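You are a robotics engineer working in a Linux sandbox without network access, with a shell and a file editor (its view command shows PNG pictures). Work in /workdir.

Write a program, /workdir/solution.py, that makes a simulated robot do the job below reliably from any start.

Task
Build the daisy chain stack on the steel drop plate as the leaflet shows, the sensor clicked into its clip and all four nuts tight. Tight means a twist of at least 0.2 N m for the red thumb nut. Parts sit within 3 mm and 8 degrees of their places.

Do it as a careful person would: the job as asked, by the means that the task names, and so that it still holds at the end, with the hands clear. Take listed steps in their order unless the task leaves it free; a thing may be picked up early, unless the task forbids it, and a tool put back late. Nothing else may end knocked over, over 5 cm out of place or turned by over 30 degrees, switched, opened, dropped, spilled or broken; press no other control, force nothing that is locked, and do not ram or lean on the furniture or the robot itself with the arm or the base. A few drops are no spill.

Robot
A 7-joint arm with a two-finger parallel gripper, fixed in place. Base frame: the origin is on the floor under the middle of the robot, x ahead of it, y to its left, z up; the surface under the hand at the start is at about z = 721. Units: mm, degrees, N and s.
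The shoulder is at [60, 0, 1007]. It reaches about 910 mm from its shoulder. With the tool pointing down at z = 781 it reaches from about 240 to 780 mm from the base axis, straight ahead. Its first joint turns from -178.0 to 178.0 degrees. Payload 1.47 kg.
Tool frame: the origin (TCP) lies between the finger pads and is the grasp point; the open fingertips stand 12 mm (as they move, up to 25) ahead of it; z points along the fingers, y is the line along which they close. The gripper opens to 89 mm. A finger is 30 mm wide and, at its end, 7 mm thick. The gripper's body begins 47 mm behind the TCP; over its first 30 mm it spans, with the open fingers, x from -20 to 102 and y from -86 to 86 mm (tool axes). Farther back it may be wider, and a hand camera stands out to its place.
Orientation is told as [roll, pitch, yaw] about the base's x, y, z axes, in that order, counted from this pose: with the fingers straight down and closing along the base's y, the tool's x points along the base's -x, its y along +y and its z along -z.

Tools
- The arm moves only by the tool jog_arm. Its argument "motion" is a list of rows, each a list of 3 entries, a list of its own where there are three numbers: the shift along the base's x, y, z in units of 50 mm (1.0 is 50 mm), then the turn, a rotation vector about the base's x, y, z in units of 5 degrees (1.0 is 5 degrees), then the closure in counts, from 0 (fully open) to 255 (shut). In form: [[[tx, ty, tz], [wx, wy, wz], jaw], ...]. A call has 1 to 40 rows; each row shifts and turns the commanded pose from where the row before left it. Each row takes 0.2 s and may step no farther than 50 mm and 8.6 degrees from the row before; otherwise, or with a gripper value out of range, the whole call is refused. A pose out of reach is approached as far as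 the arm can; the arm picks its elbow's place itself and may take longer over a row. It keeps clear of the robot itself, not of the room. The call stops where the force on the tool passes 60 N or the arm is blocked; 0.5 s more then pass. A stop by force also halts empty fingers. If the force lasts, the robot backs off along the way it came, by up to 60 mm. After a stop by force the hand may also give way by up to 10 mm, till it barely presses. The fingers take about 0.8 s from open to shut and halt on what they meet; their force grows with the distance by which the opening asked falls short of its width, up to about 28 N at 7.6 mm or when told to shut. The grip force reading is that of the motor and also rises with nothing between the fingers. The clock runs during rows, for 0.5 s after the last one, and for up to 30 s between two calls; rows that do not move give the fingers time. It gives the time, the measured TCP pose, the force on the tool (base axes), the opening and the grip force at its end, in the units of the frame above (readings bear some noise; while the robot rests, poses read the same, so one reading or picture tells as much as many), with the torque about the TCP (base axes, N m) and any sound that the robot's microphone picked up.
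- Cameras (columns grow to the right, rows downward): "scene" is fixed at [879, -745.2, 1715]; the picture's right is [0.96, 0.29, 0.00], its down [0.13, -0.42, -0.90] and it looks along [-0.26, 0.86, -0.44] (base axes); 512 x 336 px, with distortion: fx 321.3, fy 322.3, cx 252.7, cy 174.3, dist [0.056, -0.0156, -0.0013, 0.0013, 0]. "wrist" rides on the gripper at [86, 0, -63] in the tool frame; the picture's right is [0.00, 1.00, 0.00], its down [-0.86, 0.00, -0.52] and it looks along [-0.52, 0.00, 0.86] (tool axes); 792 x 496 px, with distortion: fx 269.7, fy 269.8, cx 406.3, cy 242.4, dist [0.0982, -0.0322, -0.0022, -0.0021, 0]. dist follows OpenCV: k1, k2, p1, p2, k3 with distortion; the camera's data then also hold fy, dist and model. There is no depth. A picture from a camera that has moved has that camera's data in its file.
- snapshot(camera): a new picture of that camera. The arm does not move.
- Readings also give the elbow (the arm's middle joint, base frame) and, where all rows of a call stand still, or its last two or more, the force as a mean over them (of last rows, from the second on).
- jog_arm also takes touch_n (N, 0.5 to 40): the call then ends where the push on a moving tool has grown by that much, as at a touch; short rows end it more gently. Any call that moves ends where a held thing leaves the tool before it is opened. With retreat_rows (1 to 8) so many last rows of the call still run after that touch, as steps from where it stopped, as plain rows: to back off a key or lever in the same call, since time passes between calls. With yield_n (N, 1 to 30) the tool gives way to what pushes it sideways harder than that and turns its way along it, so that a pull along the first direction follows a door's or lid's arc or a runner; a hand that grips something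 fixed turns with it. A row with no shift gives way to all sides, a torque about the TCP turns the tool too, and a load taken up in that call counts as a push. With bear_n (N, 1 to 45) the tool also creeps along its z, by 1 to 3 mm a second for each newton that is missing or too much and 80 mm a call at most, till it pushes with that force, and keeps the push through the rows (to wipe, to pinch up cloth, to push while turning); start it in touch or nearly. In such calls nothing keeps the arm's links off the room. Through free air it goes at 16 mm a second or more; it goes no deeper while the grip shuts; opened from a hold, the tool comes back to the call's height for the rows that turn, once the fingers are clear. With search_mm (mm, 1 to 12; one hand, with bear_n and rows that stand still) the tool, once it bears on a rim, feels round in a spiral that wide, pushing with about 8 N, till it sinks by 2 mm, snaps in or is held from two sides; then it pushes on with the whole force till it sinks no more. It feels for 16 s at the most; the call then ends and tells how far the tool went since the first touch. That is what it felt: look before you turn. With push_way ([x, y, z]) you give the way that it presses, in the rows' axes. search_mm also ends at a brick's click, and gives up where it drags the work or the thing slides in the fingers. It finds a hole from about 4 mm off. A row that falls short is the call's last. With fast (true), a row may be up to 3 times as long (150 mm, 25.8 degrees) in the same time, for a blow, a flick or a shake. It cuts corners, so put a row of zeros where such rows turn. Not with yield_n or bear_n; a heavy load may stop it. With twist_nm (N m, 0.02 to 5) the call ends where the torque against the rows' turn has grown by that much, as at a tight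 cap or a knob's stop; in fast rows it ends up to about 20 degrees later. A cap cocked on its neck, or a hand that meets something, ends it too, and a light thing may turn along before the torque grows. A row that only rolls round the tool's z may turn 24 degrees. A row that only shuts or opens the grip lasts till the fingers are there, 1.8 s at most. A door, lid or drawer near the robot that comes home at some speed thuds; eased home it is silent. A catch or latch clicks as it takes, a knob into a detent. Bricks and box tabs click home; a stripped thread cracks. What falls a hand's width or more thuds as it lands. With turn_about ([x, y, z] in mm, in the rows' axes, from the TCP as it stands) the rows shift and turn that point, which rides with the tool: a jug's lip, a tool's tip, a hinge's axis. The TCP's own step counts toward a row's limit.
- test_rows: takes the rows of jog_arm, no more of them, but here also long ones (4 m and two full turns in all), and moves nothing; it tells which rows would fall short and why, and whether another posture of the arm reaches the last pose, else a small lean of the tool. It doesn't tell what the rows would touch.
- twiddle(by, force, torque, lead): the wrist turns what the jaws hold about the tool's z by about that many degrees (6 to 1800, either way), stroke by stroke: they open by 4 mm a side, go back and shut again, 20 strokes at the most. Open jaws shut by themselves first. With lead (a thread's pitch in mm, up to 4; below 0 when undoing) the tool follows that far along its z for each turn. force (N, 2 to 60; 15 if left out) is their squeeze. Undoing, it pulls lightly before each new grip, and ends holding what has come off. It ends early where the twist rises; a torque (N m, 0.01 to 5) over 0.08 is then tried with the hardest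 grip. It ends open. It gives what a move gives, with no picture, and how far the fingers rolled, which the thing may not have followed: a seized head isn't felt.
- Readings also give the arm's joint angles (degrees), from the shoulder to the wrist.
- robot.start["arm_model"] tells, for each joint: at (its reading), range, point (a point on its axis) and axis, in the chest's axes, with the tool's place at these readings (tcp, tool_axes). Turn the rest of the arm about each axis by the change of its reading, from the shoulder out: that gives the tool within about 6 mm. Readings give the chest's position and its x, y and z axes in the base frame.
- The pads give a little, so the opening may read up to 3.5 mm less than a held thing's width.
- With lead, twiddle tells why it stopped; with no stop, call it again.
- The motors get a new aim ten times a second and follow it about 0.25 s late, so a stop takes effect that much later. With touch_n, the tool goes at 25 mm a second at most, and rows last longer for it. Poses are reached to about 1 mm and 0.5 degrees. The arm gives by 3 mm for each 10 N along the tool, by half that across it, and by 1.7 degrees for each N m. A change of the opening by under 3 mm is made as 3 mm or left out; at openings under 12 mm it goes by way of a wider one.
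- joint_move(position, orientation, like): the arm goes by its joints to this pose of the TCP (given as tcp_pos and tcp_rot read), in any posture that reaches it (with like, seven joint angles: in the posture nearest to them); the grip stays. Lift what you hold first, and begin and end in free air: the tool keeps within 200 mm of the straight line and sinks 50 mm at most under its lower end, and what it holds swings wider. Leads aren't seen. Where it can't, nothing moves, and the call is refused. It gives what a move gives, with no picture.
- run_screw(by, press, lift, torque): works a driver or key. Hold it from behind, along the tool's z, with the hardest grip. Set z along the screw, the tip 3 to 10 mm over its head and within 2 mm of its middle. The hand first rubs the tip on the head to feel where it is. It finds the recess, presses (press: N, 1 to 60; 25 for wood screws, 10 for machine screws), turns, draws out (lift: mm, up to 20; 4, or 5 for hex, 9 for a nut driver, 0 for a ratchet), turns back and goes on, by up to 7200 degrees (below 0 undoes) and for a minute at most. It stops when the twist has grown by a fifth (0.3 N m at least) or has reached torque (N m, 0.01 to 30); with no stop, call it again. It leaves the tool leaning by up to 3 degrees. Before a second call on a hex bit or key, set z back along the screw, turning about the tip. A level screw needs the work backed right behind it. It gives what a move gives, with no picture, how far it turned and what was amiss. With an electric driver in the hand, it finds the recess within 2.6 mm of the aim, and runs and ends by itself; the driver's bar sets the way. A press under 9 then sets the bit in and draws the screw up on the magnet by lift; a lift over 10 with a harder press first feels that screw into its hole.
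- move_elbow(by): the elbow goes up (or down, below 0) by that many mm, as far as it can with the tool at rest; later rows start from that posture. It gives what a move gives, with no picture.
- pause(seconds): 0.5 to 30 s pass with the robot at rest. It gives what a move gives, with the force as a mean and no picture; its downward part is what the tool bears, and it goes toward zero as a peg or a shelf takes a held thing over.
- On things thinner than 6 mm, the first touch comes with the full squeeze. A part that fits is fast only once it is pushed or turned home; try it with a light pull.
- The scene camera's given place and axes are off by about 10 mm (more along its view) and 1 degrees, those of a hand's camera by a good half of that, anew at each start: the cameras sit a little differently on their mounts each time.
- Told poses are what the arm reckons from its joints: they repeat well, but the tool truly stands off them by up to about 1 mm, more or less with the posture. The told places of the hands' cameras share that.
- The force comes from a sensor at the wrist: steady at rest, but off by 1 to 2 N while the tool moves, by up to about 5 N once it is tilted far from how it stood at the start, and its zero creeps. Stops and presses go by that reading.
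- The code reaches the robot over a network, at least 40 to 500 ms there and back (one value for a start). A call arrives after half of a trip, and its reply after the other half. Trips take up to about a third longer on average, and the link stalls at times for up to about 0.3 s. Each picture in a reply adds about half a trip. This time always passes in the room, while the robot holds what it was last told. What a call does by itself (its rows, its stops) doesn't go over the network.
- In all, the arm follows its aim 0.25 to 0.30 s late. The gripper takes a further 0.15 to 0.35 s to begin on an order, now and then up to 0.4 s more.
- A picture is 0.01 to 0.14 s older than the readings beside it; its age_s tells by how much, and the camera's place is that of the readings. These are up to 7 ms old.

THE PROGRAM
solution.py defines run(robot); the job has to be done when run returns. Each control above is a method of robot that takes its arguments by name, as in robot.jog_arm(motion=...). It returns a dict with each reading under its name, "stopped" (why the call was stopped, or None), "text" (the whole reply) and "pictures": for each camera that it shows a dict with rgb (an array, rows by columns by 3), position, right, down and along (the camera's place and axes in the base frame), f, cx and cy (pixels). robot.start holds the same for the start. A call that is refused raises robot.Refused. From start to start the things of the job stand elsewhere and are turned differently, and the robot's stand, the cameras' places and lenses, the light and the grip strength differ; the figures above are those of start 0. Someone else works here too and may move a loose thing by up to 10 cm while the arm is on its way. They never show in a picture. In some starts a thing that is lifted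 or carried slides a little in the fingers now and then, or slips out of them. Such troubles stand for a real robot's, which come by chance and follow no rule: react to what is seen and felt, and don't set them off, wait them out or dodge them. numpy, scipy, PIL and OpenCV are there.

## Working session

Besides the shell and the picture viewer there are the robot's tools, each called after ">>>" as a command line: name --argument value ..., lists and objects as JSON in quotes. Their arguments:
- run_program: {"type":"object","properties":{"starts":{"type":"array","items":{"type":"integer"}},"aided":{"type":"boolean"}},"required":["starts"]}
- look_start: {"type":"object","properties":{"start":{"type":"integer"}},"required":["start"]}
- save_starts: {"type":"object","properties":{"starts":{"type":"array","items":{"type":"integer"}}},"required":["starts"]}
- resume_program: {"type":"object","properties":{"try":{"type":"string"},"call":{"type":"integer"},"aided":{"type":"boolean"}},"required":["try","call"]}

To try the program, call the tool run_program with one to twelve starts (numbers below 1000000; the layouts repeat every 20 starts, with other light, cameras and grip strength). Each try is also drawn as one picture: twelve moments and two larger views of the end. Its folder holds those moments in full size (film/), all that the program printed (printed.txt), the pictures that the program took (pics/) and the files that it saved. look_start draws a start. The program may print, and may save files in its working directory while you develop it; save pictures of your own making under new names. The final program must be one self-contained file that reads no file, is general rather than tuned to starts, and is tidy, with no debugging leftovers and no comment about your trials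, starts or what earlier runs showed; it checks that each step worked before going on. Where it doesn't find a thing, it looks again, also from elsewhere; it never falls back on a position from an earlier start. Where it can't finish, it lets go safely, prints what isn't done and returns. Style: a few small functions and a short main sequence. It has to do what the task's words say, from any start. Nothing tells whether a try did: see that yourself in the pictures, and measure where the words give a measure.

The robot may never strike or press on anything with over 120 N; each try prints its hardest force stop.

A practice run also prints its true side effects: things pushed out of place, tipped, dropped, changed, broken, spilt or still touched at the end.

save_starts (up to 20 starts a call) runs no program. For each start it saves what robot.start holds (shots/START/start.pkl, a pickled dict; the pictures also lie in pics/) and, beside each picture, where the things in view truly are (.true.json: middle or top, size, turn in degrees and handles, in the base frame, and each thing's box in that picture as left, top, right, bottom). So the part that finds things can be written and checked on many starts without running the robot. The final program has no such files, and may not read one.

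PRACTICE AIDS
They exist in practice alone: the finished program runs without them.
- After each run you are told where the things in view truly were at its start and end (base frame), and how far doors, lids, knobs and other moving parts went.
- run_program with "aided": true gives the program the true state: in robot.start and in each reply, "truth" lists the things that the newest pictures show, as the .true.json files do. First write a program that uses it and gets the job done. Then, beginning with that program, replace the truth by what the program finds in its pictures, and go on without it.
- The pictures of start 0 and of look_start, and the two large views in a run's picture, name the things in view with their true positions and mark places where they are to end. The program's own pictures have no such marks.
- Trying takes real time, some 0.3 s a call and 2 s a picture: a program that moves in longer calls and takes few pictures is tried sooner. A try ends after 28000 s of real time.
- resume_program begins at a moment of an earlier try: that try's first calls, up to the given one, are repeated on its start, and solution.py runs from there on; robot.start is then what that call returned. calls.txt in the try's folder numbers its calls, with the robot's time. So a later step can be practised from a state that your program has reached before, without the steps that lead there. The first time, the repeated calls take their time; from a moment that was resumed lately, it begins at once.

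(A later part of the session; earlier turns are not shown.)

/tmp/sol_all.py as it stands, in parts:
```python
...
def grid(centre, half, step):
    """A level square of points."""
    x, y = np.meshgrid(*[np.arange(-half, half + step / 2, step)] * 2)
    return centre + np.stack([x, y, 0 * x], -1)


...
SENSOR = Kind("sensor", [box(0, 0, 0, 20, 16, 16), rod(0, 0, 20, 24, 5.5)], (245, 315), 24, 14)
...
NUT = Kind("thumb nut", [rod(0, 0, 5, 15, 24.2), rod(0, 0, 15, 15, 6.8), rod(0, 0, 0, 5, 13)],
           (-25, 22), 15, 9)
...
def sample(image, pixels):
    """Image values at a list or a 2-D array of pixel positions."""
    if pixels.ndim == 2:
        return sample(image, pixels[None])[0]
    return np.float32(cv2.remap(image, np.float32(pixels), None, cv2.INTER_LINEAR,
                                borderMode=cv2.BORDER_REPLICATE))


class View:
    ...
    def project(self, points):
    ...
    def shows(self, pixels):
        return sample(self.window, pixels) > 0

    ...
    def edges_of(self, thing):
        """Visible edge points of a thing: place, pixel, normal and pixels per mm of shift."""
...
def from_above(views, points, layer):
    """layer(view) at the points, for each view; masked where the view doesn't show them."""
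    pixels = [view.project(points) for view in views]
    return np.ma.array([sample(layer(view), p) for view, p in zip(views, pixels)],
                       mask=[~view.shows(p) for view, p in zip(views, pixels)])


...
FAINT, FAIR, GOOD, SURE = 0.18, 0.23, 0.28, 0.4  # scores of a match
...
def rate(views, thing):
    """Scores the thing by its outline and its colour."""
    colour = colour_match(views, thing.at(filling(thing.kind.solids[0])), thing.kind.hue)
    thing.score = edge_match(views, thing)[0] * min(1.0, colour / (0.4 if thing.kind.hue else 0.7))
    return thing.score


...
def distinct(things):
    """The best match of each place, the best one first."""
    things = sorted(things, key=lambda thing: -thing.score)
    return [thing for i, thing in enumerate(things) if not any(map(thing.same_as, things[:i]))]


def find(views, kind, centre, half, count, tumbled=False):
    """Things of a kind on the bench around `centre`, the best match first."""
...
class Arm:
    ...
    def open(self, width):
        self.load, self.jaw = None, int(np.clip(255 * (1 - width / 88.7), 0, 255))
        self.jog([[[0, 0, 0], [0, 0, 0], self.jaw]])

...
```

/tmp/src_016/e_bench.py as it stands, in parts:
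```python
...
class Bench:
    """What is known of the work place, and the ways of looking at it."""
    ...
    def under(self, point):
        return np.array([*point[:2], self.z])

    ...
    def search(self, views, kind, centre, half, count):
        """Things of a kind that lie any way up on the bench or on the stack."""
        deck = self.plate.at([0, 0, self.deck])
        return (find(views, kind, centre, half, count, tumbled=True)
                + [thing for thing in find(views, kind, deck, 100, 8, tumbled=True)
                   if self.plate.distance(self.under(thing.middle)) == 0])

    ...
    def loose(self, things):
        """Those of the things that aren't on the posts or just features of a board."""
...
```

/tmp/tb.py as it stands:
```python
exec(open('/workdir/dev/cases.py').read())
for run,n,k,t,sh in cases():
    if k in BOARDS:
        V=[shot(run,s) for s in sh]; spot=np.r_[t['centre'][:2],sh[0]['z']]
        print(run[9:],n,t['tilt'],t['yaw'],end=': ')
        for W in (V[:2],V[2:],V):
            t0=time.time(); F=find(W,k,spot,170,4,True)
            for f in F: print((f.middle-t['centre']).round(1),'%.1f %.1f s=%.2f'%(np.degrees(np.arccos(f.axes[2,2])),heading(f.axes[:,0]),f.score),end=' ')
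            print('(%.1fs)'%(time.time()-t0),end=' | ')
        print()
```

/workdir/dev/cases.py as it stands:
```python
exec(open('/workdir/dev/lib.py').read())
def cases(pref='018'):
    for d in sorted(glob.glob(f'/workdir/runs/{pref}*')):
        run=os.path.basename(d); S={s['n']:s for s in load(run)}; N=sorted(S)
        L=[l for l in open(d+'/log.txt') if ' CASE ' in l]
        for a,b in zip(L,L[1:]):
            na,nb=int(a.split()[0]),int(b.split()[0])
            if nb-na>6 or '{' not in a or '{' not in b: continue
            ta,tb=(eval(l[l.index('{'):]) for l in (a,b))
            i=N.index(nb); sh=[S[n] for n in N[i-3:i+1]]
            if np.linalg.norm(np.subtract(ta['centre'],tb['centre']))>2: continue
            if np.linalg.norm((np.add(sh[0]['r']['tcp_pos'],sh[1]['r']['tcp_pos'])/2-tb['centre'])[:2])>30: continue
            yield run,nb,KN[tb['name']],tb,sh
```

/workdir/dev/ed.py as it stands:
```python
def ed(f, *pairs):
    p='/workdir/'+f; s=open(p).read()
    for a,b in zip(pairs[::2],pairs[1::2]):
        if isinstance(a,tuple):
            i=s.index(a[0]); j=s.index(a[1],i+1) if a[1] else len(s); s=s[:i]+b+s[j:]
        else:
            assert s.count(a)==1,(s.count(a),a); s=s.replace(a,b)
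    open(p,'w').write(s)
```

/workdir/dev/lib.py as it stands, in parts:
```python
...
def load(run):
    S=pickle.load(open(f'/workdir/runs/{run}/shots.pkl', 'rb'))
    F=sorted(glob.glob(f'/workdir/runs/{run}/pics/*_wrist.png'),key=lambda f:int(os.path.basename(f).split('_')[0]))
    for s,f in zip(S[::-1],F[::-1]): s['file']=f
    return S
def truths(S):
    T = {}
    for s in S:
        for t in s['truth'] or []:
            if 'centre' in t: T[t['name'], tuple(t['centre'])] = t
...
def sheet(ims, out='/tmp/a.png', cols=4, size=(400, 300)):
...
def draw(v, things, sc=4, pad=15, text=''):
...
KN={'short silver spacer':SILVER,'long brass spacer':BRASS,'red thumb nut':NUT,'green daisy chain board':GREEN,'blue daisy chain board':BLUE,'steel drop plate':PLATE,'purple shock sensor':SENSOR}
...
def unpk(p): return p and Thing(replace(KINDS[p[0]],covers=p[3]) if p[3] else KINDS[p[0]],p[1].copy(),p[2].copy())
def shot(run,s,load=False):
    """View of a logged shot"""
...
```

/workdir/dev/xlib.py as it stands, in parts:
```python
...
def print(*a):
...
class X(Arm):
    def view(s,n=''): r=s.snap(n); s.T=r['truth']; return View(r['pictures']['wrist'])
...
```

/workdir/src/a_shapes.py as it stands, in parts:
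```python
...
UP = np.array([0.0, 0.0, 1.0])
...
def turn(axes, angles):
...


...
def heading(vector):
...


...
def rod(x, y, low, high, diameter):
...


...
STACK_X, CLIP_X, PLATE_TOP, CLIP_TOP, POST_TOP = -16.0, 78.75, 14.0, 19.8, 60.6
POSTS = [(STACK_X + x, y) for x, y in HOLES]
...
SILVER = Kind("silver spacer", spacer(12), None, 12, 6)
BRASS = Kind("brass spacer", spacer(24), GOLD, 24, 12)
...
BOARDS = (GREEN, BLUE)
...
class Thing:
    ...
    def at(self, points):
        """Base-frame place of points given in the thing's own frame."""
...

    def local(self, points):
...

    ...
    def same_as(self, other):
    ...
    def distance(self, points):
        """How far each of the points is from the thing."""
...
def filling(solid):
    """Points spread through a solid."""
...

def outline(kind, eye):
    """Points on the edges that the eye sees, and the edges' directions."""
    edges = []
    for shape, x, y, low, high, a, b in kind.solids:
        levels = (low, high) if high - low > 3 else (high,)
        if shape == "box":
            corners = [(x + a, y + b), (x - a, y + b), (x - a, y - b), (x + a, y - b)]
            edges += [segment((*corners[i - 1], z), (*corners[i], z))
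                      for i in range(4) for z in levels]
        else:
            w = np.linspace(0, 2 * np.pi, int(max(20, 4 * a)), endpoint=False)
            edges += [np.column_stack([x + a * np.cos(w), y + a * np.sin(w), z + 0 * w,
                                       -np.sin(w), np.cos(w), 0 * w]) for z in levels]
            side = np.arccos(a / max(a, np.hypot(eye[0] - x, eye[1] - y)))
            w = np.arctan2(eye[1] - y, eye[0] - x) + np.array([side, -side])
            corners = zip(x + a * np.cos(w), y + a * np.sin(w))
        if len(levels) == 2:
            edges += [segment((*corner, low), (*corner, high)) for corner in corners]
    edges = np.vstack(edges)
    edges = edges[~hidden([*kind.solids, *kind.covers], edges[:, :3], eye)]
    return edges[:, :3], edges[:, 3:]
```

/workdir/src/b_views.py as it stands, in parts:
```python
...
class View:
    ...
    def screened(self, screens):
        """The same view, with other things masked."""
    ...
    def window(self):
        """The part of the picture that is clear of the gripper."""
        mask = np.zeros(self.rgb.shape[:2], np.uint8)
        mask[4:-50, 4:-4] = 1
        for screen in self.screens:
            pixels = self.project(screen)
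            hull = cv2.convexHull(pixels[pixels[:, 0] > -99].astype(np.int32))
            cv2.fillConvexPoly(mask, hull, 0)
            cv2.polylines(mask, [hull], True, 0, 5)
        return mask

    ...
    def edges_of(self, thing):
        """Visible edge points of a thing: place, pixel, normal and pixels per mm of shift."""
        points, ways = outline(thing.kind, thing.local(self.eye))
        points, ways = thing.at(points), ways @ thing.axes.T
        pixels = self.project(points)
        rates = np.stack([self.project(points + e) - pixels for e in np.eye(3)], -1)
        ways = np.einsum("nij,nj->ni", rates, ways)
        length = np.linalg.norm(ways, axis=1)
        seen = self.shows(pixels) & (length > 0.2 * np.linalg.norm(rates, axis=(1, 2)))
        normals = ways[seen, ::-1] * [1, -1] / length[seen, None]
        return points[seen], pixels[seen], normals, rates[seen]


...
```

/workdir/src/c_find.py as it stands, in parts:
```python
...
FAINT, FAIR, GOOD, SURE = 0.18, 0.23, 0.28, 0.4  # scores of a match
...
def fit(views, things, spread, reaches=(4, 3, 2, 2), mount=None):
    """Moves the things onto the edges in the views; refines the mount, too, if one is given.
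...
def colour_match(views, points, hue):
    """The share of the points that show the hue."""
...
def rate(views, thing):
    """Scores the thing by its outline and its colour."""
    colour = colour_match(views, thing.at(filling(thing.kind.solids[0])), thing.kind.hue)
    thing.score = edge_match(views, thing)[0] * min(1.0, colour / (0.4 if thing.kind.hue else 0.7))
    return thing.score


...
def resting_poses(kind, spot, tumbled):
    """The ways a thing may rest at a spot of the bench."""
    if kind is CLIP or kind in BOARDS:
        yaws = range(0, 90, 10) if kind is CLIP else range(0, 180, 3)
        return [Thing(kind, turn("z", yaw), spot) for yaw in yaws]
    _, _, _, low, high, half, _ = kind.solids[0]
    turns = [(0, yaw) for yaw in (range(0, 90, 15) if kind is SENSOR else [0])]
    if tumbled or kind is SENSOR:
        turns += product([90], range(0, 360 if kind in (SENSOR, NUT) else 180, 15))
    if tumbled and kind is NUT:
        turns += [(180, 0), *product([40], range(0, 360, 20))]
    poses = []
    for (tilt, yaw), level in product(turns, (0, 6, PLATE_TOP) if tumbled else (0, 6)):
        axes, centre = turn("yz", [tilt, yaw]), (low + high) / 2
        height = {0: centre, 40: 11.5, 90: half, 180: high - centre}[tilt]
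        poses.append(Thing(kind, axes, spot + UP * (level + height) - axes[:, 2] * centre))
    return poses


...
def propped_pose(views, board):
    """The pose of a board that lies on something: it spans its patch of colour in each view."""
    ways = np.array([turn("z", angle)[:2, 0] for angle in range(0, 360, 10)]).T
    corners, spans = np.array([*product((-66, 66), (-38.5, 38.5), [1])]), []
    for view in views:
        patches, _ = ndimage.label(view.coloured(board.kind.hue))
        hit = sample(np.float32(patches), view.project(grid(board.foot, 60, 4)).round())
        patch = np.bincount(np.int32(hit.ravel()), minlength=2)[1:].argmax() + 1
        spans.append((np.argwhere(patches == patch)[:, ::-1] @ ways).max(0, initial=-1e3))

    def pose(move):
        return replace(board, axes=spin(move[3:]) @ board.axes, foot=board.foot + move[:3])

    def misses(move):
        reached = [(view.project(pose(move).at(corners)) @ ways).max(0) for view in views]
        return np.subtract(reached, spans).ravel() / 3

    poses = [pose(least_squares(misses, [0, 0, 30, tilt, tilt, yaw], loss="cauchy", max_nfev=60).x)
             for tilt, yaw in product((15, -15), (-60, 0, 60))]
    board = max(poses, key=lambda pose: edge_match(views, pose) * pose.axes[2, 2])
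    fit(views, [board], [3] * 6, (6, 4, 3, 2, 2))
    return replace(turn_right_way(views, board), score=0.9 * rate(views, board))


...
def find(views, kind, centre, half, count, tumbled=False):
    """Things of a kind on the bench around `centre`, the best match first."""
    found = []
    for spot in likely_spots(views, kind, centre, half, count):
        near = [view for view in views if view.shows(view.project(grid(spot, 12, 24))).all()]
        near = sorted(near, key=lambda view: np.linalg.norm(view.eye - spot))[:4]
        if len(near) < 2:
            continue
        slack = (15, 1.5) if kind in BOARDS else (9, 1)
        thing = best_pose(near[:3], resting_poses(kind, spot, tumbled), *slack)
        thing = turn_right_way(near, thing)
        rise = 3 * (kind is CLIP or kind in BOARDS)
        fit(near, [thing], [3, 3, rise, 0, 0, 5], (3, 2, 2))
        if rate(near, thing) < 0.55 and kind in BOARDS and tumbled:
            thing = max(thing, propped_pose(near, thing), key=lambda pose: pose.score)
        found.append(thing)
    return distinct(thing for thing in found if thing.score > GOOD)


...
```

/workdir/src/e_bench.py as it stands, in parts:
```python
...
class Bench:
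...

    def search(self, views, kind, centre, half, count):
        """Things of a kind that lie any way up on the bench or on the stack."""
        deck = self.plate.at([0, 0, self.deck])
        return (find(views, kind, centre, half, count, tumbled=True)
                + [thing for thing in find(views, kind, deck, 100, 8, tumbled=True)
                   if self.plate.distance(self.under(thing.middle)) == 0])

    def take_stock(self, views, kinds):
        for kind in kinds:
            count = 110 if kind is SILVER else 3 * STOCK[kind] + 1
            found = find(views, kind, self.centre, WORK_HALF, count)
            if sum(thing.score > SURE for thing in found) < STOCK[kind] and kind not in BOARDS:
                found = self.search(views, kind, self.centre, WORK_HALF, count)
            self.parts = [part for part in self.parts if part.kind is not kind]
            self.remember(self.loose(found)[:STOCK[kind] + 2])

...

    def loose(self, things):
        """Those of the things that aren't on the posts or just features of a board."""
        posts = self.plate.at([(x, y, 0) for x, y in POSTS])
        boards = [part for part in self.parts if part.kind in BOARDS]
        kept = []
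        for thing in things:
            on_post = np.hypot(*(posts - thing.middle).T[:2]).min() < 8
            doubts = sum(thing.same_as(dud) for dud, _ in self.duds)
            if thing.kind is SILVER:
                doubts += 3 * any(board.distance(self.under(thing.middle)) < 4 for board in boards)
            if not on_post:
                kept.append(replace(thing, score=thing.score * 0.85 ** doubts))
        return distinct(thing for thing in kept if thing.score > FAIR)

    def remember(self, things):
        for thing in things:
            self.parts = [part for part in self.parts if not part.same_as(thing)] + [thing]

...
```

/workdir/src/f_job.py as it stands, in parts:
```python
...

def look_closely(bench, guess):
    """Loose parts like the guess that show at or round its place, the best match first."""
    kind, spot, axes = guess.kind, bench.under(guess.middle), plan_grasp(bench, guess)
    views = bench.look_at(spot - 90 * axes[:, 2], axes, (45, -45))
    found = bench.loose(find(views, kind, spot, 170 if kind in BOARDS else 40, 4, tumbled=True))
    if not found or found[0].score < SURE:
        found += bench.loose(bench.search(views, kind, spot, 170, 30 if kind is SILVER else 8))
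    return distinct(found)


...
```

View /tmp/a.png

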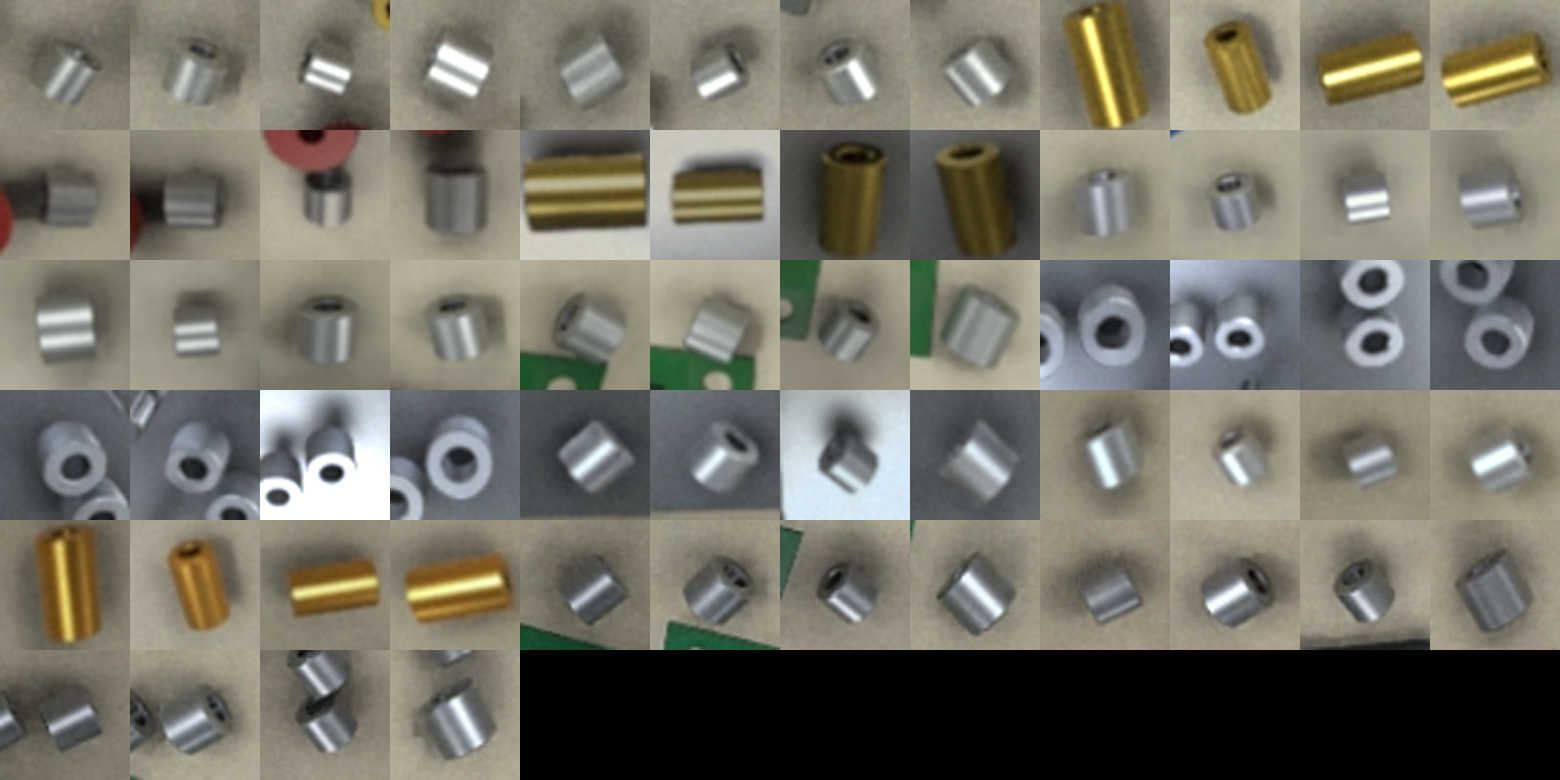

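```bash
cd /workdir && python /tmp/tb.py | grep -v "s=0.[67].*s=0.[67].*s=0.[67]"; python - <<'E'
exec(open('dev/ed.py').read())
ed('src/a_shapes.py',
'''def outline(kind, eye):
    """Points on the edges that the eye sees, and the edges' directions."""''','''def outline(kind, eye, streaks=0):
    """Points on the edges and streaks of light that the eye sees, and their directions."""''',
'np.array([side, -side])','np.linspace(-side, side, 2 + streaks)')
ed('src/b_views.py',
'''        points, ways = outline(thing.kind, thing.local(self.eye))''','''        streaks = 4 if thing.kind is SILVER and not thing.upright else 0
        points, ways = outline(thing.kind, thing.local(self.eye), streaks)''')
ed('src/e_bench.py',
('    def search(','    def take_stock'),'''    def search(self, views, kind, centre, half, count):
        """Loose things of a kind that lie any way up on the bench or on the stack."""
        if kind is SILVER:
            posts = [self.plate.at(filling(rod(x, y, 0, POST_TOP, 7))) for x, y in POSTS]
            views = [view.screened(view.screens + posts) for view in views]
        found = find(views, kind, centre, half, count, tumbled=True)
        if kind not in BOARDS and self.plate.distance(centre) < half:
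            found += [thing for thing in find(views, kind, self.plate.at(UP * self.deck), 100, 12, True)
                      if self.plate.distance(self.under(thing.middle)) == 0]
        return self.loose(found)

''',
('    def loose(','    def remember'),'''    def loose(self, things):
        """Those of the things that aren't part of the stack or just features of a board."""
        boards = [part for part in self.parts if part.kind in BOARDS]
        kept = []
        for thing in things:
            doubts = sum(thing.same_as(dud) for dud, _ in self.duds)
            if thing.kind is SILVER:
                doubts += 3 * any(board.distance(self.under(thing.middle)) < 4 for board in boards)
            if self.plate.distance(thing.middle) > 4:
                kept.append(replace(thing, score=thing.score * 0.85 ** doubts))
        return distinct(thing for thing in kept if thing.score > FAIR)

''')
ed('src/b_views.py','''            hull = cv2.convexHull(pixels[pixels[:, 0] > -99].astype(np.int32))
            cv2.fillConvexPoly(mask, hull, 0)
            cv2.polylines(mask, [hull], True, 0, 5)''','''            if len(pixels := pixels[pixels[:, 0] > -99]):
                hull = cv2.convexHull(pixels.astype(np.int32))
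                cv2.fillConvexPoly(mask, hull, 0)
                cv2.polylines(mask, [hull], True, 0, 5)''')
E
cat > /tmp/ts.py <<'E'
exec(open('/workdir/dev/cases.py').read())
from multiprocessing import Pool
def one(c):
    run,n,k,t,sh=c
    V=[shot(run,s) for s in sh]; b=Bench(None); b.z=sh[0]['z']; b.plate=unpk(sh[0]['plate']); spot=b.under(t['centre'])
    T=[u for s in sh for u in s['truth'] if KN.get(u['name']) is k]
    b.parts=[Thing(KN[u['name']],turn('z',u['yaw']),b.under(u['centre'])) for u in sh[0]['truth'] if 'board' in u['name']]
    out='%s %d %s %d:'%(run[9:],n,k.name[:5],t['tilt'])
    for W in (V[:2],V[2:],V):
        F=b.search(W,k,spot,170,30 if k is SILVER else 8)
        tr=[f for f in F if np.linalg.norm(f.middle-t['centre'])<8]
        fa=[f for f in F if min(np.linalg.norm(f.middle-u['centre']) for u in T)>8]
        out+=' | '+(' '.join('%.2f%s e%.0f'%(f.score,'U' if f.upright else 'L%03d'%(heading(f.axes[:,2])%180),np.linalg.norm(f.middle-t['centre'])) for f in tr) or 'MISSED')+' F:'+','.join('%.2f%s'%(f.score,'U' if f.upright else '') for f in fa[:2])
    return out
C=[];seen=set()
for c in cases():
    if c[2] in (SILVER,BRASS) and (c[0],tuple(c[3]['centre'])) not in seen: seen.add((c[0],tuple(c[3]['centre']))); C.append(c)
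with Pool(4) as p: print('\n'.join(p.map(one,C)))
E
OMP_NUM_THREADS=1 python /tmp/ts.py
```

```text
52 268 33 -49.0: [-0.7 -0.3  0.6] 33.4 -48.9 s=0.64 (1.6s) | [ 85.3 -71.4  -8. ] 42.6 154.6 s=0.58 (1.6s) | [-0.6 -0.3  0.6] 33.5 -48.8 s=0.68 (2.3s) | multiprocessing.pool.RemoteTraceback: 
"""
Traceback (most recent call last):
  File "/tmp/ts.py", line 12, in one
    fa=[f for f in F if min(np.linalg.norm(f.middle-u['centre']) for u in T)>8]
                        ~~~^^^^^^^^^^^^^^^^^^^^^^^^^^^^^^^^^^^^^^^^^^^^^^^^^
ValueError: min() iterable argument is empty
"""

The above exception was the direct cause of the following exception:

Traceback (most recent call last):
  File "/tmp/ts.py", line 18, in <module>
    with Pool(4) as p: print('\n'.join(p.map(one,C)))
                                       ~~~~~^^^^^^^
ValueError: min() iterable argument is empty
```

```bash
cd /workdir && python - <<'E'
exec(open('dev/ed.py').read())
ed('src/c_find.py',
('    poses = [pose(least','    fit(views, [board], [3] * 6'),'''    tries = [least_squares(misses, [0, 0, lift, tilt, tilt, yaw], loss="cauchy", max_nfev=60)
             for (lift, tilt), yaw in product(((20, 15), (20, -15), (50, 0)), (-60, 0, 60))]
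    board = pose(min(tries, key=lambda result: result.cost).x)
''')
E
python /tmp/tb.py | grep -v "s=0.[67].*s=0.[67].*s=0.[67]"
sed -i "s/T=\[u for s in sh for u in s\['truth'\] if KN.get(u\['name'\]) is k\]/T=[u for u in truths(load(run)) if KN.get(u['name']) is k]/" /tmp/ts.py; OMP_NUM_THREADS=1 python /tmp/ts.py
```

```text
52 268 33 -49.0: [-0.7 -0.3  0.6] 33.4 -48.9 s=0.64 (1.9s) | [ 51.3 -57.4 -32.9] 79.8 137.1 s=0.57 (1.7s) | [-0.6 -0.3  0.6] 33.5 -48.8 s=0.68 (2.3s) | multiprocessing.pool.RemoteTraceback: 
"""
Traceback (most recent call last):
  File "/tmp/ts.py", line 12, in one
    fa=[f for f in F if min(np.linalg.norm(f.middle-u['centre']) for u in T)>8]
                        ~~~^^^^^^^^^^^^^^^^^^^^^^^^^^^^^^^^^^^^^^^^^^^^^^^^^
ValueError: min() iterable argument is empty
"""

The above exception was the direct cause of the following exception:

Traceback (most recent call last):
  File "/tmp/ts.py", line 18, in <module>
    with Pool(4) as p: print('\n'.join(p.map(one,C)))
                                       ~~~~~^^^^^^^
ValueError: min() iterable argument is empty
```

```bash
cd /workdir && sed -i "s/run,n,k,t,sh=c$/run,n,k,t,sh=C[c]/; s/p.map(one,C)/p.map(one,range(len(C)))/" /tmp/ts.py; OMP_NUM_THREADS=1 python /tmp/ts.py
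```

```text
52 74 silve 0: | 0.61U e1 F: | 0.51U e1 F: | 0.59U e1 F:
52 106 silve 90: | 0.28L044 e1 F: | 0.38L044 e1 F:0.32 | 0.34L043 e1 F:
52 170 silve 90: | 0.39L091 e1 F: | 0.35L092 e1 F: | 0.38L091 e1 F:
52 202 brass 90: | 0.51L011 e1 F: | 0.50L011 e1 F: | 0.53L011 e1 F:
53 73 silve 0: | MISSED F: | MISSED F: | 0.53U e1 F:
53 105 silve 90: | 0.36L119 e1 F: | 0.39L119 e0 F:0.40,0.35 | 0.39L119 e1 F:0.29,0.28
53 187 brass 90: | 0.60L044 e1 F: | 0.50L045 e1 F: | 0.56L044 e1 F:
55 73 silve 90: | 0.34L030 e2 F:0.23 | 0.30L043 e2 F: | 0.35L033 e1 F:
56 74 silve 90: | 0.37L058 e1 F: | 0.42L058 e1 F: | 0.38L058 e2 F:
56 107 silve 90: | 0.37L122 e1 F: | 0.42L120 e1 F:0.39 | 0.37L119 e2 F:
57 98 silve 180: | 0.55U e1 F: | 0.56U e1 F: | MISSED F:
57 130 silve 180: | 0.60U e1 F: | 0.55U e0 F:0.30,0.28 | 0.65U e0 F:0.28
61 73 silve 90: | 0.52L001 e2 F: | 0.41L001 e1 F:0.41,0.31 | 0.47L000 e1 F:
61 105 silve 90: | 0.34L000 e2 F: | 0.29L177 e4 F: | 0.30L179 e3 F:
61 181 brass 90: | 0.50L013 e1 F: | 0.50L013 e1 F: | 0.52L012 e1 F:
62 74 silve 90: | 0.39L012 e1 F: | 0.38L013 e1 F: | 0.40L013 e1 F:
62 137 silve 90: | 0.42L150 e1 F: | 0.41L152 e1 F: | 0.43L151 e1 F:
62 169 silve 90: | 0.43L003 e1 F: | 0.35L001 e1 F: | 0.42L003 e1 F:
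```

```bash
cd /workdir && cat > /tmp/ts2.py <<'E'
exec(open('/workdir/dev/cases.py').read())
from multiprocessing import Pool
def aniso(views,thing):
    a=0;c=20
    for view in views:
        _,pixels,normals,_=view.edges_of(thing)
        if len(pixels):
            d=np.c_[normals[:,0]**2-normals[:,1]**2,2*normals.prod(1)]; m=(sample(view.grain,pixels)*d).sum(1)/1000
            a+=np.linalg.norm((m-m.mean())@d); c+=len(m)
    return a/c
def tint(views,thing):
    P=thing.at(filling(thing.kind.solids[0])*[.6,.6,.8])
    return float(from_above(views,P,lambda v:v.bare).mean())
def one(c):
    run,n,k,t,sh=C[c]
    V=[shot(run,s) for s in sh]; b=Bench(None); b.z=sh[0]['z']; b.plate=unpk(sh[0]['plate']); spot=b.under(t['centre'])
    T=[u for u in truths(load(run)) if KN.get(u['name']) is k]
    b.parts=[Thing(KN[u['name']],turn('z',u['yaw']),b.under(u['centre'])) for u in sh[0]['truth'] if 'board' in u['name']]
    out=[]
    for W in (V[:2],V[2:]):
        for f in b.search(W,k,spot,170,30):
            if f.upright: continue
            true=min(np.linalg.norm(f.middle-u['centre']) for u in T)<8
            s=f.score; out.append((true,s,aniso(W,f),rate(V,replace(f)),tint(W,f),None if true else [draw(v,[f],sc=4,text='%.2f'%s) for v in W]))
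    return out
C=[];seen=set()
for c in cases():
    if c[2] is SILVER and (c[0],tuple(c[3]['centre'])) not in seen: seen.add((c[0],tuple(c[3]['centre']))); C.append(c)
with Pool(4) as p: R=sum(p.map(one,range(len(C))),[])
for tr in (1,0): print(tr,' '.join('%.2f/%.2f/%.2f'%r[1:4] for r in R if r[0]==tr))
sheet([i for r in R if r[5] for i in r[5]],cols=8,size=(180,180))
E
OMP_NUM_THREADS=1 python /tmp/ts2.py
```

```text
1 0.28/0.02/0.30 0.38/0.05/0.34 0.39/0.02/0.37 0.35/0.03/0.35 0.35/0.04/0.39 0.32/0.07/0.34 0.36/0.03/0.40 0.39/0.03/0.38 0.34/0.04/0.32 0.30/0.03/0.30 0.37/0.07/0.37 0.42/0.05/0.39 0.44/0.03/0.37 0.37/0.05/0.40 0.42/0.02/0.41 0.52/0.01/0.47 0.41/0.02/0.46 0.34/0.02/0.31 0.29/0.08/0.26 0.39/0.04/0.41 0.38/0.07/0.37 0.42/0.07/0.42 0.41/0.06/0.43 0.43/0.03/0.42 0.41/0.05/0.43 0.43/0.04/0.38 0.35/0.06/0.37
0 0.32/0.08/0.25 0.40/0.07/0.29 0.35/0.21/0.26 0.23/0.28/0.35 0.39/0.04/0.26 0.30/0.14/0.10 0.28/0.06/0.28 0.41/0.07/0.12 0.31/0.18/0.20
```

View /tmp/a.png

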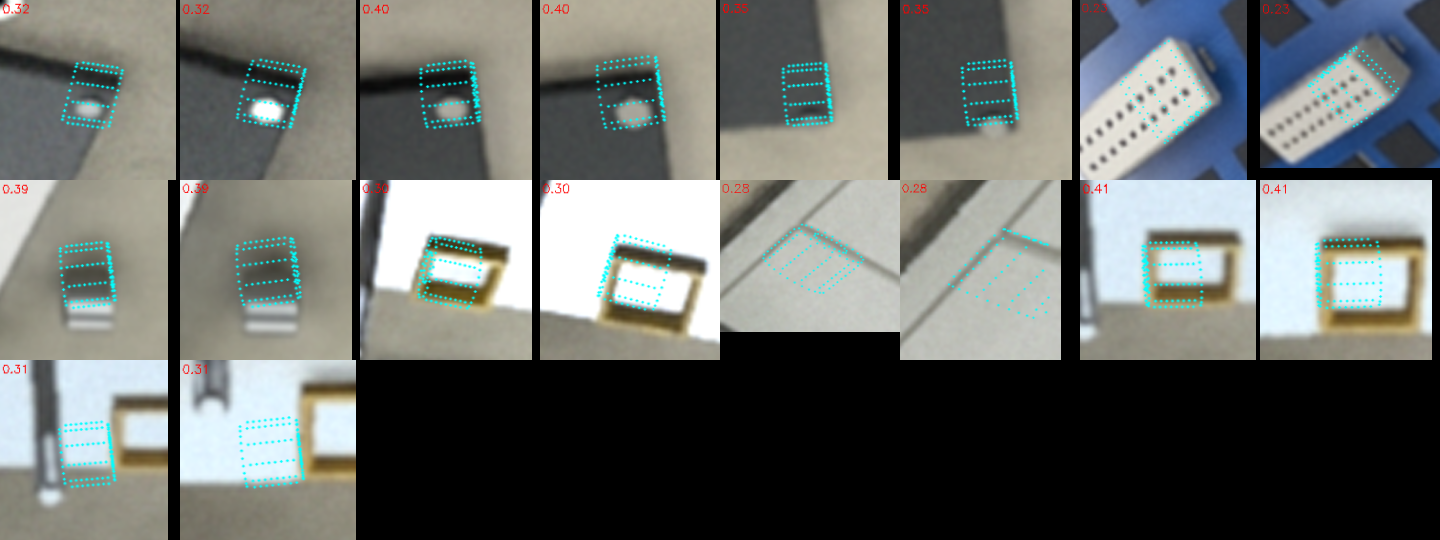

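```bash
cd /workdir && python - <<'E'
exec(open('dev/ed.py').read())
ed('src/b_views.py',
'''        normals = ways[seen, ::-1]''','''        if not thing.upright:  # edges that fall on one another count once
            cells = pixels // (2 * self.focal / np.linalg.norm(thing.foot - self.eye)) @ [1, 1j]
            seen = np.flatnonzero(seen)[np.unique(cells[seen], return_index=True)[1]]
        normals = ways[seen, ::-1]''')
E
OMP_NUM_THREADS=1 python /tmp/ts2.py; OMP_NUM_THREADS=1 python /tmp/ts.py; python /tmp/tb.py | grep -v "s=0.[67].*s=0.[67].*s=0.[67]"; python - <<'E'
exec(open('/workdir/dev/lib.py').read())
run='016_start47'; S={s['n']:s for s in load(run)}
V=[shot(run,S[n]) for n in (749,751)]
print([(f.middle,f.score) for f in find(V,NUT,np.array([521.63,226.12,710.6]),60,4,True)])
run='015_start114'; S=load(run)
for a,b in zip(S,S[1:]):
    if 'look_closely' in a['name'] and a['name']==b['name']:
        for t in a['truth']:
            if 'nut' in t['name'] and t['tilt']>10 and np.linalg.norm(np.subtract(t['centre'],a['r']['tcp_pos']))<190: print(t['tilt'],[((f.middle-t['centre']).round(),round(f.score,2)) for f in find([shot(run,a),shot(run,b)],NUT,np.r_[t['centre'][:2],a['z']],30,2,True)])
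E
```

```text
1 0.30/0.01/0.32 0.39/0.03/0.37 0.37/0.02/0.37 0.36/0.05/0.36 0.37/0.05/0.39 0.33/0.17/0.31 0.38/0.03/0.40 0.37/0.04/0.37 0.35/0.01/0.38 0.36/0.05/0.35 0.38/0.08/0.39 0.41/0.02/0.39 0.44/0.02/0.40 0.41/0.04/0.41 0.44/0.01/0.42 0.31/0.04/0.33 0.47/0.01/0.44 0.40/0.02/0.46 0.37/0.04/0.34 0.29/0.07/0.31 0.39/0.04/0.42 0.40/0.04/0.41 0.38/0.06/0.41 0.43/0.03/0.45 0.41/0.02/0.42 0.38/0.06/0.42 0.40/0.06/0.39 0.36/0.07/0.38
0 
52 74 silve 0: | 0.61U e1 F: | 0.51U e1 F: | 0.59U e1 F:
52 106 silve 90: | 0.30L043 e1 F: | 0.39L044 e1 F: | 0.36L044 e1 F:
52 170 silve 90: | 0.37L089 e1 F: | 0.37L093 e1 F: | 0.35L090 e2 F:
52 202 brass 90: | 0.53L011 e1 F: | 0.51L011 e1 F: | 0.55L011 e1 F:
53 73 silve 0: | MISSED F: | MISSED F: | 0.53U e1 F:
53 105 silve 90: | 0.38L119 e1 F: | 0.37L119 e0 F:0.32U | 0.38L119 e0 F:
53 187 brass 90: | 0.56L044 e1 F: | 0.50L044 e1 F: | 0.57L044 e1 F:
55 73 silve 90: | 0.35L033 e1 F: | 0.36L032 e2 F: | 0.38L034 e1 F:
56 74 silve 90: | 0.38L057 e1 F: | 0.41L058 e1 F: | 0.40L058 e2 F:
56 107 silve 90: | 0.41L121 e2 F: | 0.44L120 e1 F: | 0.40L120 e2 F:
57 98 silve 180: | 0.55U e1 F: | 0.56U e1 F: | MISSED F:
57 130 silve 180: | 0.60U e1 F: | 0.55U e0 F: | 0.65U e0 F:
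61 73 silve 90: | 0.47L000 e2 F: | 0.40L002 e1 F: | 0.48L001 e1 F:
61 105 silve 90: | 0.37L000 e3 F: | 0.29L177 e1 F: | 0.31L167 e1 F:
61 181 brass 90: | 0.48L013 e1 F: | 0.51L013 e1 F: | 0.55L013 e1 F:
62 74 silve 90: | 0.39L012 e1 F: | 0.40L015 e1 F: | 0.42L013 e1 F:
62 137 silve 90: | 0.38L150 e1 F: | 0.43L152 e1 F: | 0.43L151 e1 F:
62 169 silve 90: | 0.41L002 e1 F: | 0.36L001 e1 F: | 0.44L003 e1 F:
52 268 33 -49.0: [-0.7 -0.3  0.6] 33.4 -48.8 s=0.65 (1.7s) | [ 51.3 -57.4 -32.9] 79.8 137.1 s=0.57 (1.4s) | [-0.6 -0.3  0.6] 33.5 -48.8 s=0.68 (2.4s) | 
[(array([487.73, 186.07, 718.1 ]), np.float64(0.7176795748292857)), (array([526.43, 232.66, 722.7 ]), np.float64(0.4273100696954294))]
90 [(array([-0., -0.,  1.]), np.float64(0.64))]
90 [(array([ 0., -0.,  1.]), np.float64(0.56))]
90 [(array([-1.,  0.,  1.]), np.float64(0.64))]
90 [(array([-0., -0.,  1.]), np.float64(0.59))]Traceback (most recent call last):
  File "/tmp/ts2.py", line 31, in <module>
    sheet([i for r in R if r[5] for i in r[5]],cols=8,size=(180,180))
    ~~~~~^^^^^^^^^^^^^^^^^^^^^^^^^^^^^^^^^^^^^^^^^^^^^^^^^^^^^^^^^^^^
  File "<string>", line 23, in sheet
    return _nx.concatenate(arrs, 0, dtype=dtype, casting=casting)
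           ~~~~~~~~~~~~~~~^^^^^^^^^^^^^^^^^^^^^^^^^^^^^^^^^^^^^^^
ValueError: need at least one array to concatenate
```

```bash
cd /workdir && python - <<'E'
exec(open('dev/ed.py').read())
ed('src/e_bench.py',
'''            found += [thing for thing in find(views, kind, self.plate.at(UP * self.deck), 100, 12, True)
                      if self.plate.distance(self.under(thing.middle)) == 0]''',
'''            high = find(views, kind, self.plate.at(UP * self.deck), 100, count, tumbled=True)
            found += [thing for thing in high if self.plate.distance(self.under(thing.middle)) == 0]''')
ed('src/c_find.py',
'''    colour = colour_match(views, thing.at(filling(thing.kind.solids[0])), thing.kind.hue)
''','''    solids = thing.kind.solids[:3 if thing.kind is NUT else 1]
    colour = min(colour_match(views, thing.at(filling(solid)), thing.kind.hue) for solid in solids)
''',
'score=0.9 * rate(views, board))','score=0.9 * rate(views, board) * board.axes[2, 2])')
E
sed -i 's/^def one(c):/GOOD=.2; FAIR=.2\ndef one(c):/' /tmp/ts.py
OMP_NUM_THREADS=1 python /tmp/ts.py | grep "MISS\|F:0"; cat > /tmp/tn.py <<'E'
exec(open('/workdir/dev/lib.py').read())
run='016_start47'; S={s['n']:s for s in load(run)}
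V=[shot(run,S[n]) for n in (749,751)]
print([(f.middle,f.score) for f in find(V,NUT,np.array([521.63,226.12,710.6]),60,4,True)])
for run in ['015_start114']+[os.path.basename(d) for d in sorted(glob.glob('/workdir/runs/018*'))]:
  S=load(run); out=[]
  for a,b in zip(S,S[1:]):
    if 'look_at' in a['name'] and a['name']==b['name'] and b['n']-a['n']==2:
        for t in a['truth']:
            if ('nut' in t['name'] and 170>t['tilt']>10 or 'red banana' in t['name']) and np.linalg.norm(np.subtract(t['centre'],a['r']['tcp_pos']))<230: 
                F=[f for f in find([shot(run,a),shot(run,b)],NUT,np.r_[t['centre'][:2],a['z']],30,3,True) if np.linalg.norm(f.middle-t['centre'])<25]
                out.append('%s%d:%.2f'%(t['name'][4],t['tilt'],F[0].score if F else 0))
  print(run,*out)
E
python /tmp/tn.py
```

```text
52 74 silve 0: | 0.61U e1 F:0.23,0.21 | 0.51U e1 F:0.26,0.23 | 0.59U e1 F:0.23,0.21
52 106 silve 90: | 0.30L043 e1 F:0.24 | 0.39L044 e1 F:0.25U,0.21U | 0.36L044 e1 F:0.22,0.21U
53 73 silve 0: | MISSED F: | MISSED F: | 0.53U e1 F:
53 105 silve 90: | 0.38L119 e1 F:0.20 | 0.37L119 e0 F:0.32U,0.22 | 0.38L119 e0 F:0.25U,0.21
53 187 brass 90: | 0.56L044 e1 F: | 0.50L044 e1 F:0.24 | 0.57L044 e1 F:
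57 98 silve 180: | 0.55U e1 F: | 0.56U e1 F: | MISSED F:
57 130 silve 180: | 0.60U e1 F: | 0.55U e0 F:0.26,0.24 | 0.65U e0 F:0.26,0.24
61 73 silve 90: | 0.47L000 e2 F:0.24 | 0.40L002 e1 F:0.23 | 0.48L001 e1 F:
61 105 silve 90: | 0.37L000 e3 F:0.24U | 0.29L177 e1 F: | 0.31L167 e1 F:
61 181 brass 90: | 0.48L013 e1 F: | 0.51L013 e1 F:0.23 | 0.55L013 e1 F:
62 74 silve 90: | 0.39L012 e1 F:0.22,0.21U | 0.40L015 e1 F: | 0.42L013 e1 F:
62 137 silve 90: | 0.38L150 e1 F:0.22U | 0.43L152 e1 F:0.24U | 0.43L151 e1 F:
[(array([487.73, 186.07, 718.1 ]), np.float64(0.7176795748292857)), (array([526.43, 232.66, 722.7 ]), np.float64(0.4273100696954294))]
015_start114 t90:0.64 t90:0.56 t90:0.00 t90:0.64 t90:0.59
018_start52 b90:0.00 b90:0.00 b90:0.00 b90:0.00 b90:0.00
018_start53 b90:0.00 b90:0.00
018_start55 b90:0.00 b90:0.00 t12:0.00 b90:0.00 t12:0.00 b90:0.00 t12:0.00 b90:0.00 t12:0.00 b90:0.28 b90:0.00
018_start56 b90:0.00 b90:0.00
018_start57 b90:0.36 b90:0.35
018_start58
018_start61 b90:0.00 b90:0.34
018_start62 b90:0.00 b90:0.00 b90:0.00 b90:0.00 b90:0.00 b90:0.00 b90:0.00
```

```bash
cd /workdir && python - <<'E'
exec(open('dev/ed.py').read())
ed('src/c_find.py',
'''    solids = thing.kind.solids[:3 if thing.kind is NUT else 1]
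    colour = min(colour_match(views, thing.at(filling(solid)), thing.kind.hue) for solid in solids)
''','''    colour = colour_match(views, thing.at(filling(thing.kind.solids[0])), thing.kind.hue)
''',
'view.shows(view.project(grid(spot, 12, 24))).all()]','view.shows(view.project(grid(spot, 12, 6))).mean() > 0.6]',
'''        found.append(thing)
    return distinct(thing for thing in found if thing.score > GOOD)''',
'''        if thing.score > (0.48 if kind is NUT and not thing.upright else GOOD):  # not a red plug
            found.append(thing)
    return distinct(found)''')
E
OMP_NUM_THREADS=1 python /tmp/ts.py | grep "MISS\|F:0.2[6-9]\|F:0.[3-9]"; python - <<'E'
exec(open('/workdir/dev/lib.py').read())
import collections
c=collections.Counter()
for d in sorted(glob.glob('/workdir/runs/01*')):
    try: S=load(os.path.basename(d))
    except Exception: continue
    n=collections.Counter((t['name'],tuple(t['centre']),t['tilt']) for s in S if not s.get('load') for t in s['truth'] or [] if 'tilt' in t and ('nut' in t['name'] or 'sensor' in t['name']))
    for (name,_,tilt),k in n.items():
        if k>1: c[name[:7],round(tilt/10)*10]+=1
print(sorted(c.items()))
E
cat dev/survey.py
```

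```text
52 74 silve 0: | 0.61U e1 F:0.23,0.21 | 0.51U e1 F:0.26,0.23 | 0.59U e1 F:0.23,0.21
52 202 brass 90: | 0.53L011 e1 F: | 0.51L011 e1 F:0.42 | 0.55L011 e1 F:0.42
53 73 silve 0: | 0.58U e1 F: | MISSED F: | 0.58U e1 F:
53 105 silve 90: | 0.38L119 e1 F:0.20 | 0.37L119 e0 F:0.32U,0.22 | 0.38L119 e0 F:0.25U,0.21
57 98 silve 180: | 0.55U e1 F: | 0.56U e1 F:0.27 | MISSED F:
57 130 silve 180: | 0.60U e1 F: | 0.55U e0 F:0.26,0.25 | 0.61U e0 F:0.26,0.24
61 105 silve 90: | 0.37L000 e3 F:0.27,0.24U | 0.29L177 e1 F: | 0.31L167 e1 F:0.27
[(('purple ', 0), 89), (('purple ', 70), 1), (('purple ', 90), 61), (('red thu', 0), 276), (('red thu', 10), 1), (('red thu', 90), 6), (('red thu', 180), 4)]
# offline survey check: python dev/survey.py runs...
exec(open('/workdir/dev/lib.py').read())
import resource
for run in sys.argv[1:]:
    t0=time.time(); GAIN[:]=1; V=survey_views(run); b=Bench(None); b.gain=GAIN
    b.sweep=lambda:V[:10]; b.orbit=lambda s:V[10:]
    try: b.get_to_know()
    except Mishap as e: print(run,e); continue
    T=truths(load(run)[:15]) if os.path.exists(f'/workdir/runs/{run}/shots.pkl') else []
    o=[]
    for k in STOCK:
        tt=[t['centre'] for t in T if KN.get(t['name']) is k]
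        o.append(k.name[:3]+' '+','.join('%.0f%s'%(100*p.score,'' if not tt or (e:=np.linalg.norm(p.middle-tt,axis=1).min())<3 else '(%d)'%e if e<15 else 'F') for p in b.parts if p.kind is k))
    print(run,'%.2f'%edge_match(V,b.plate)[0],' '.join(o),'%.0fs %dMB'%(time.time()-t0,resource.getrusage(0).ru_maxrss//1000),flush=True)
    del V,b
```

```bash
cd /workdir && python - <<'E'
exec(open('dev/ed.py').read())
ed('src/c_find.py',
'''        turns += [(180, 0), *product([40], range(0, 360, 20))]''','''        turns.append((180, 0))''',
'{0: centre, 40: 11.5, 90: half','{0: centre, 90: half')
E
python - <<'E'
exec(open('/workdir/dev/cases.py').read())
ims=[]
for run,n,k,t,sh in cases():
    V=[shot(run,s) for s in sh]; b=Bench(None); b.z=sh[0]['z']; b.plate=unpk(sh[0]['plate']); spot=b.under(t['centre'])
    for k in (BRASS,SENSOR,NUT):
      T=[u for u in truths(load(run)) if KN.get(u['name']) is k]
      for W in (V[2:],):
        for f in b.search(W,k,spot,170,8):
            if min(np.linalg.norm(f.middle-u['centre']) for u in T)>8:
                print(run,n,k.name,round(f.score,2),f.upright,b.plate.local(f.middle).round(), round(rate(V,replace(f)),2)); ims+=[draw(v,[f],sc=4,text='%.2f'%f.score) for v in W[:1]]
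sheet(ims,cols=8,size=(180,180))
E
```

```text
018_start52 74 brass spacer 0.33 False [82.  9. 27.] 0.26
018_start52 202 brass spacer 0.42 False [62. -0. 27.] 0.42
018_start52 237 thumb nut 0.41 True [ 267. -104.    8.] 0.41
018_start53 73 brass spacer 0.45 True [137.  12.  18.] 0.45
018_start53 137 brass spacer 0.43 False [78.  9. 27.] 0.43
018_start55 219 sensor 0.32 False [-61. 101.  14.] 0.32
018_start56 74 brass spacer 0.29 False [73.  9. 27.] 0.21
018_start61 237 brass spacer 0.33 False [-35. -85.  13.] 0.3
018_start62 137 brass spacer 0.51 True [326.  80.  26.] 0.29
018_start62 294 brass spacer 0.41 False [515.  67.   7.] 0.29
```

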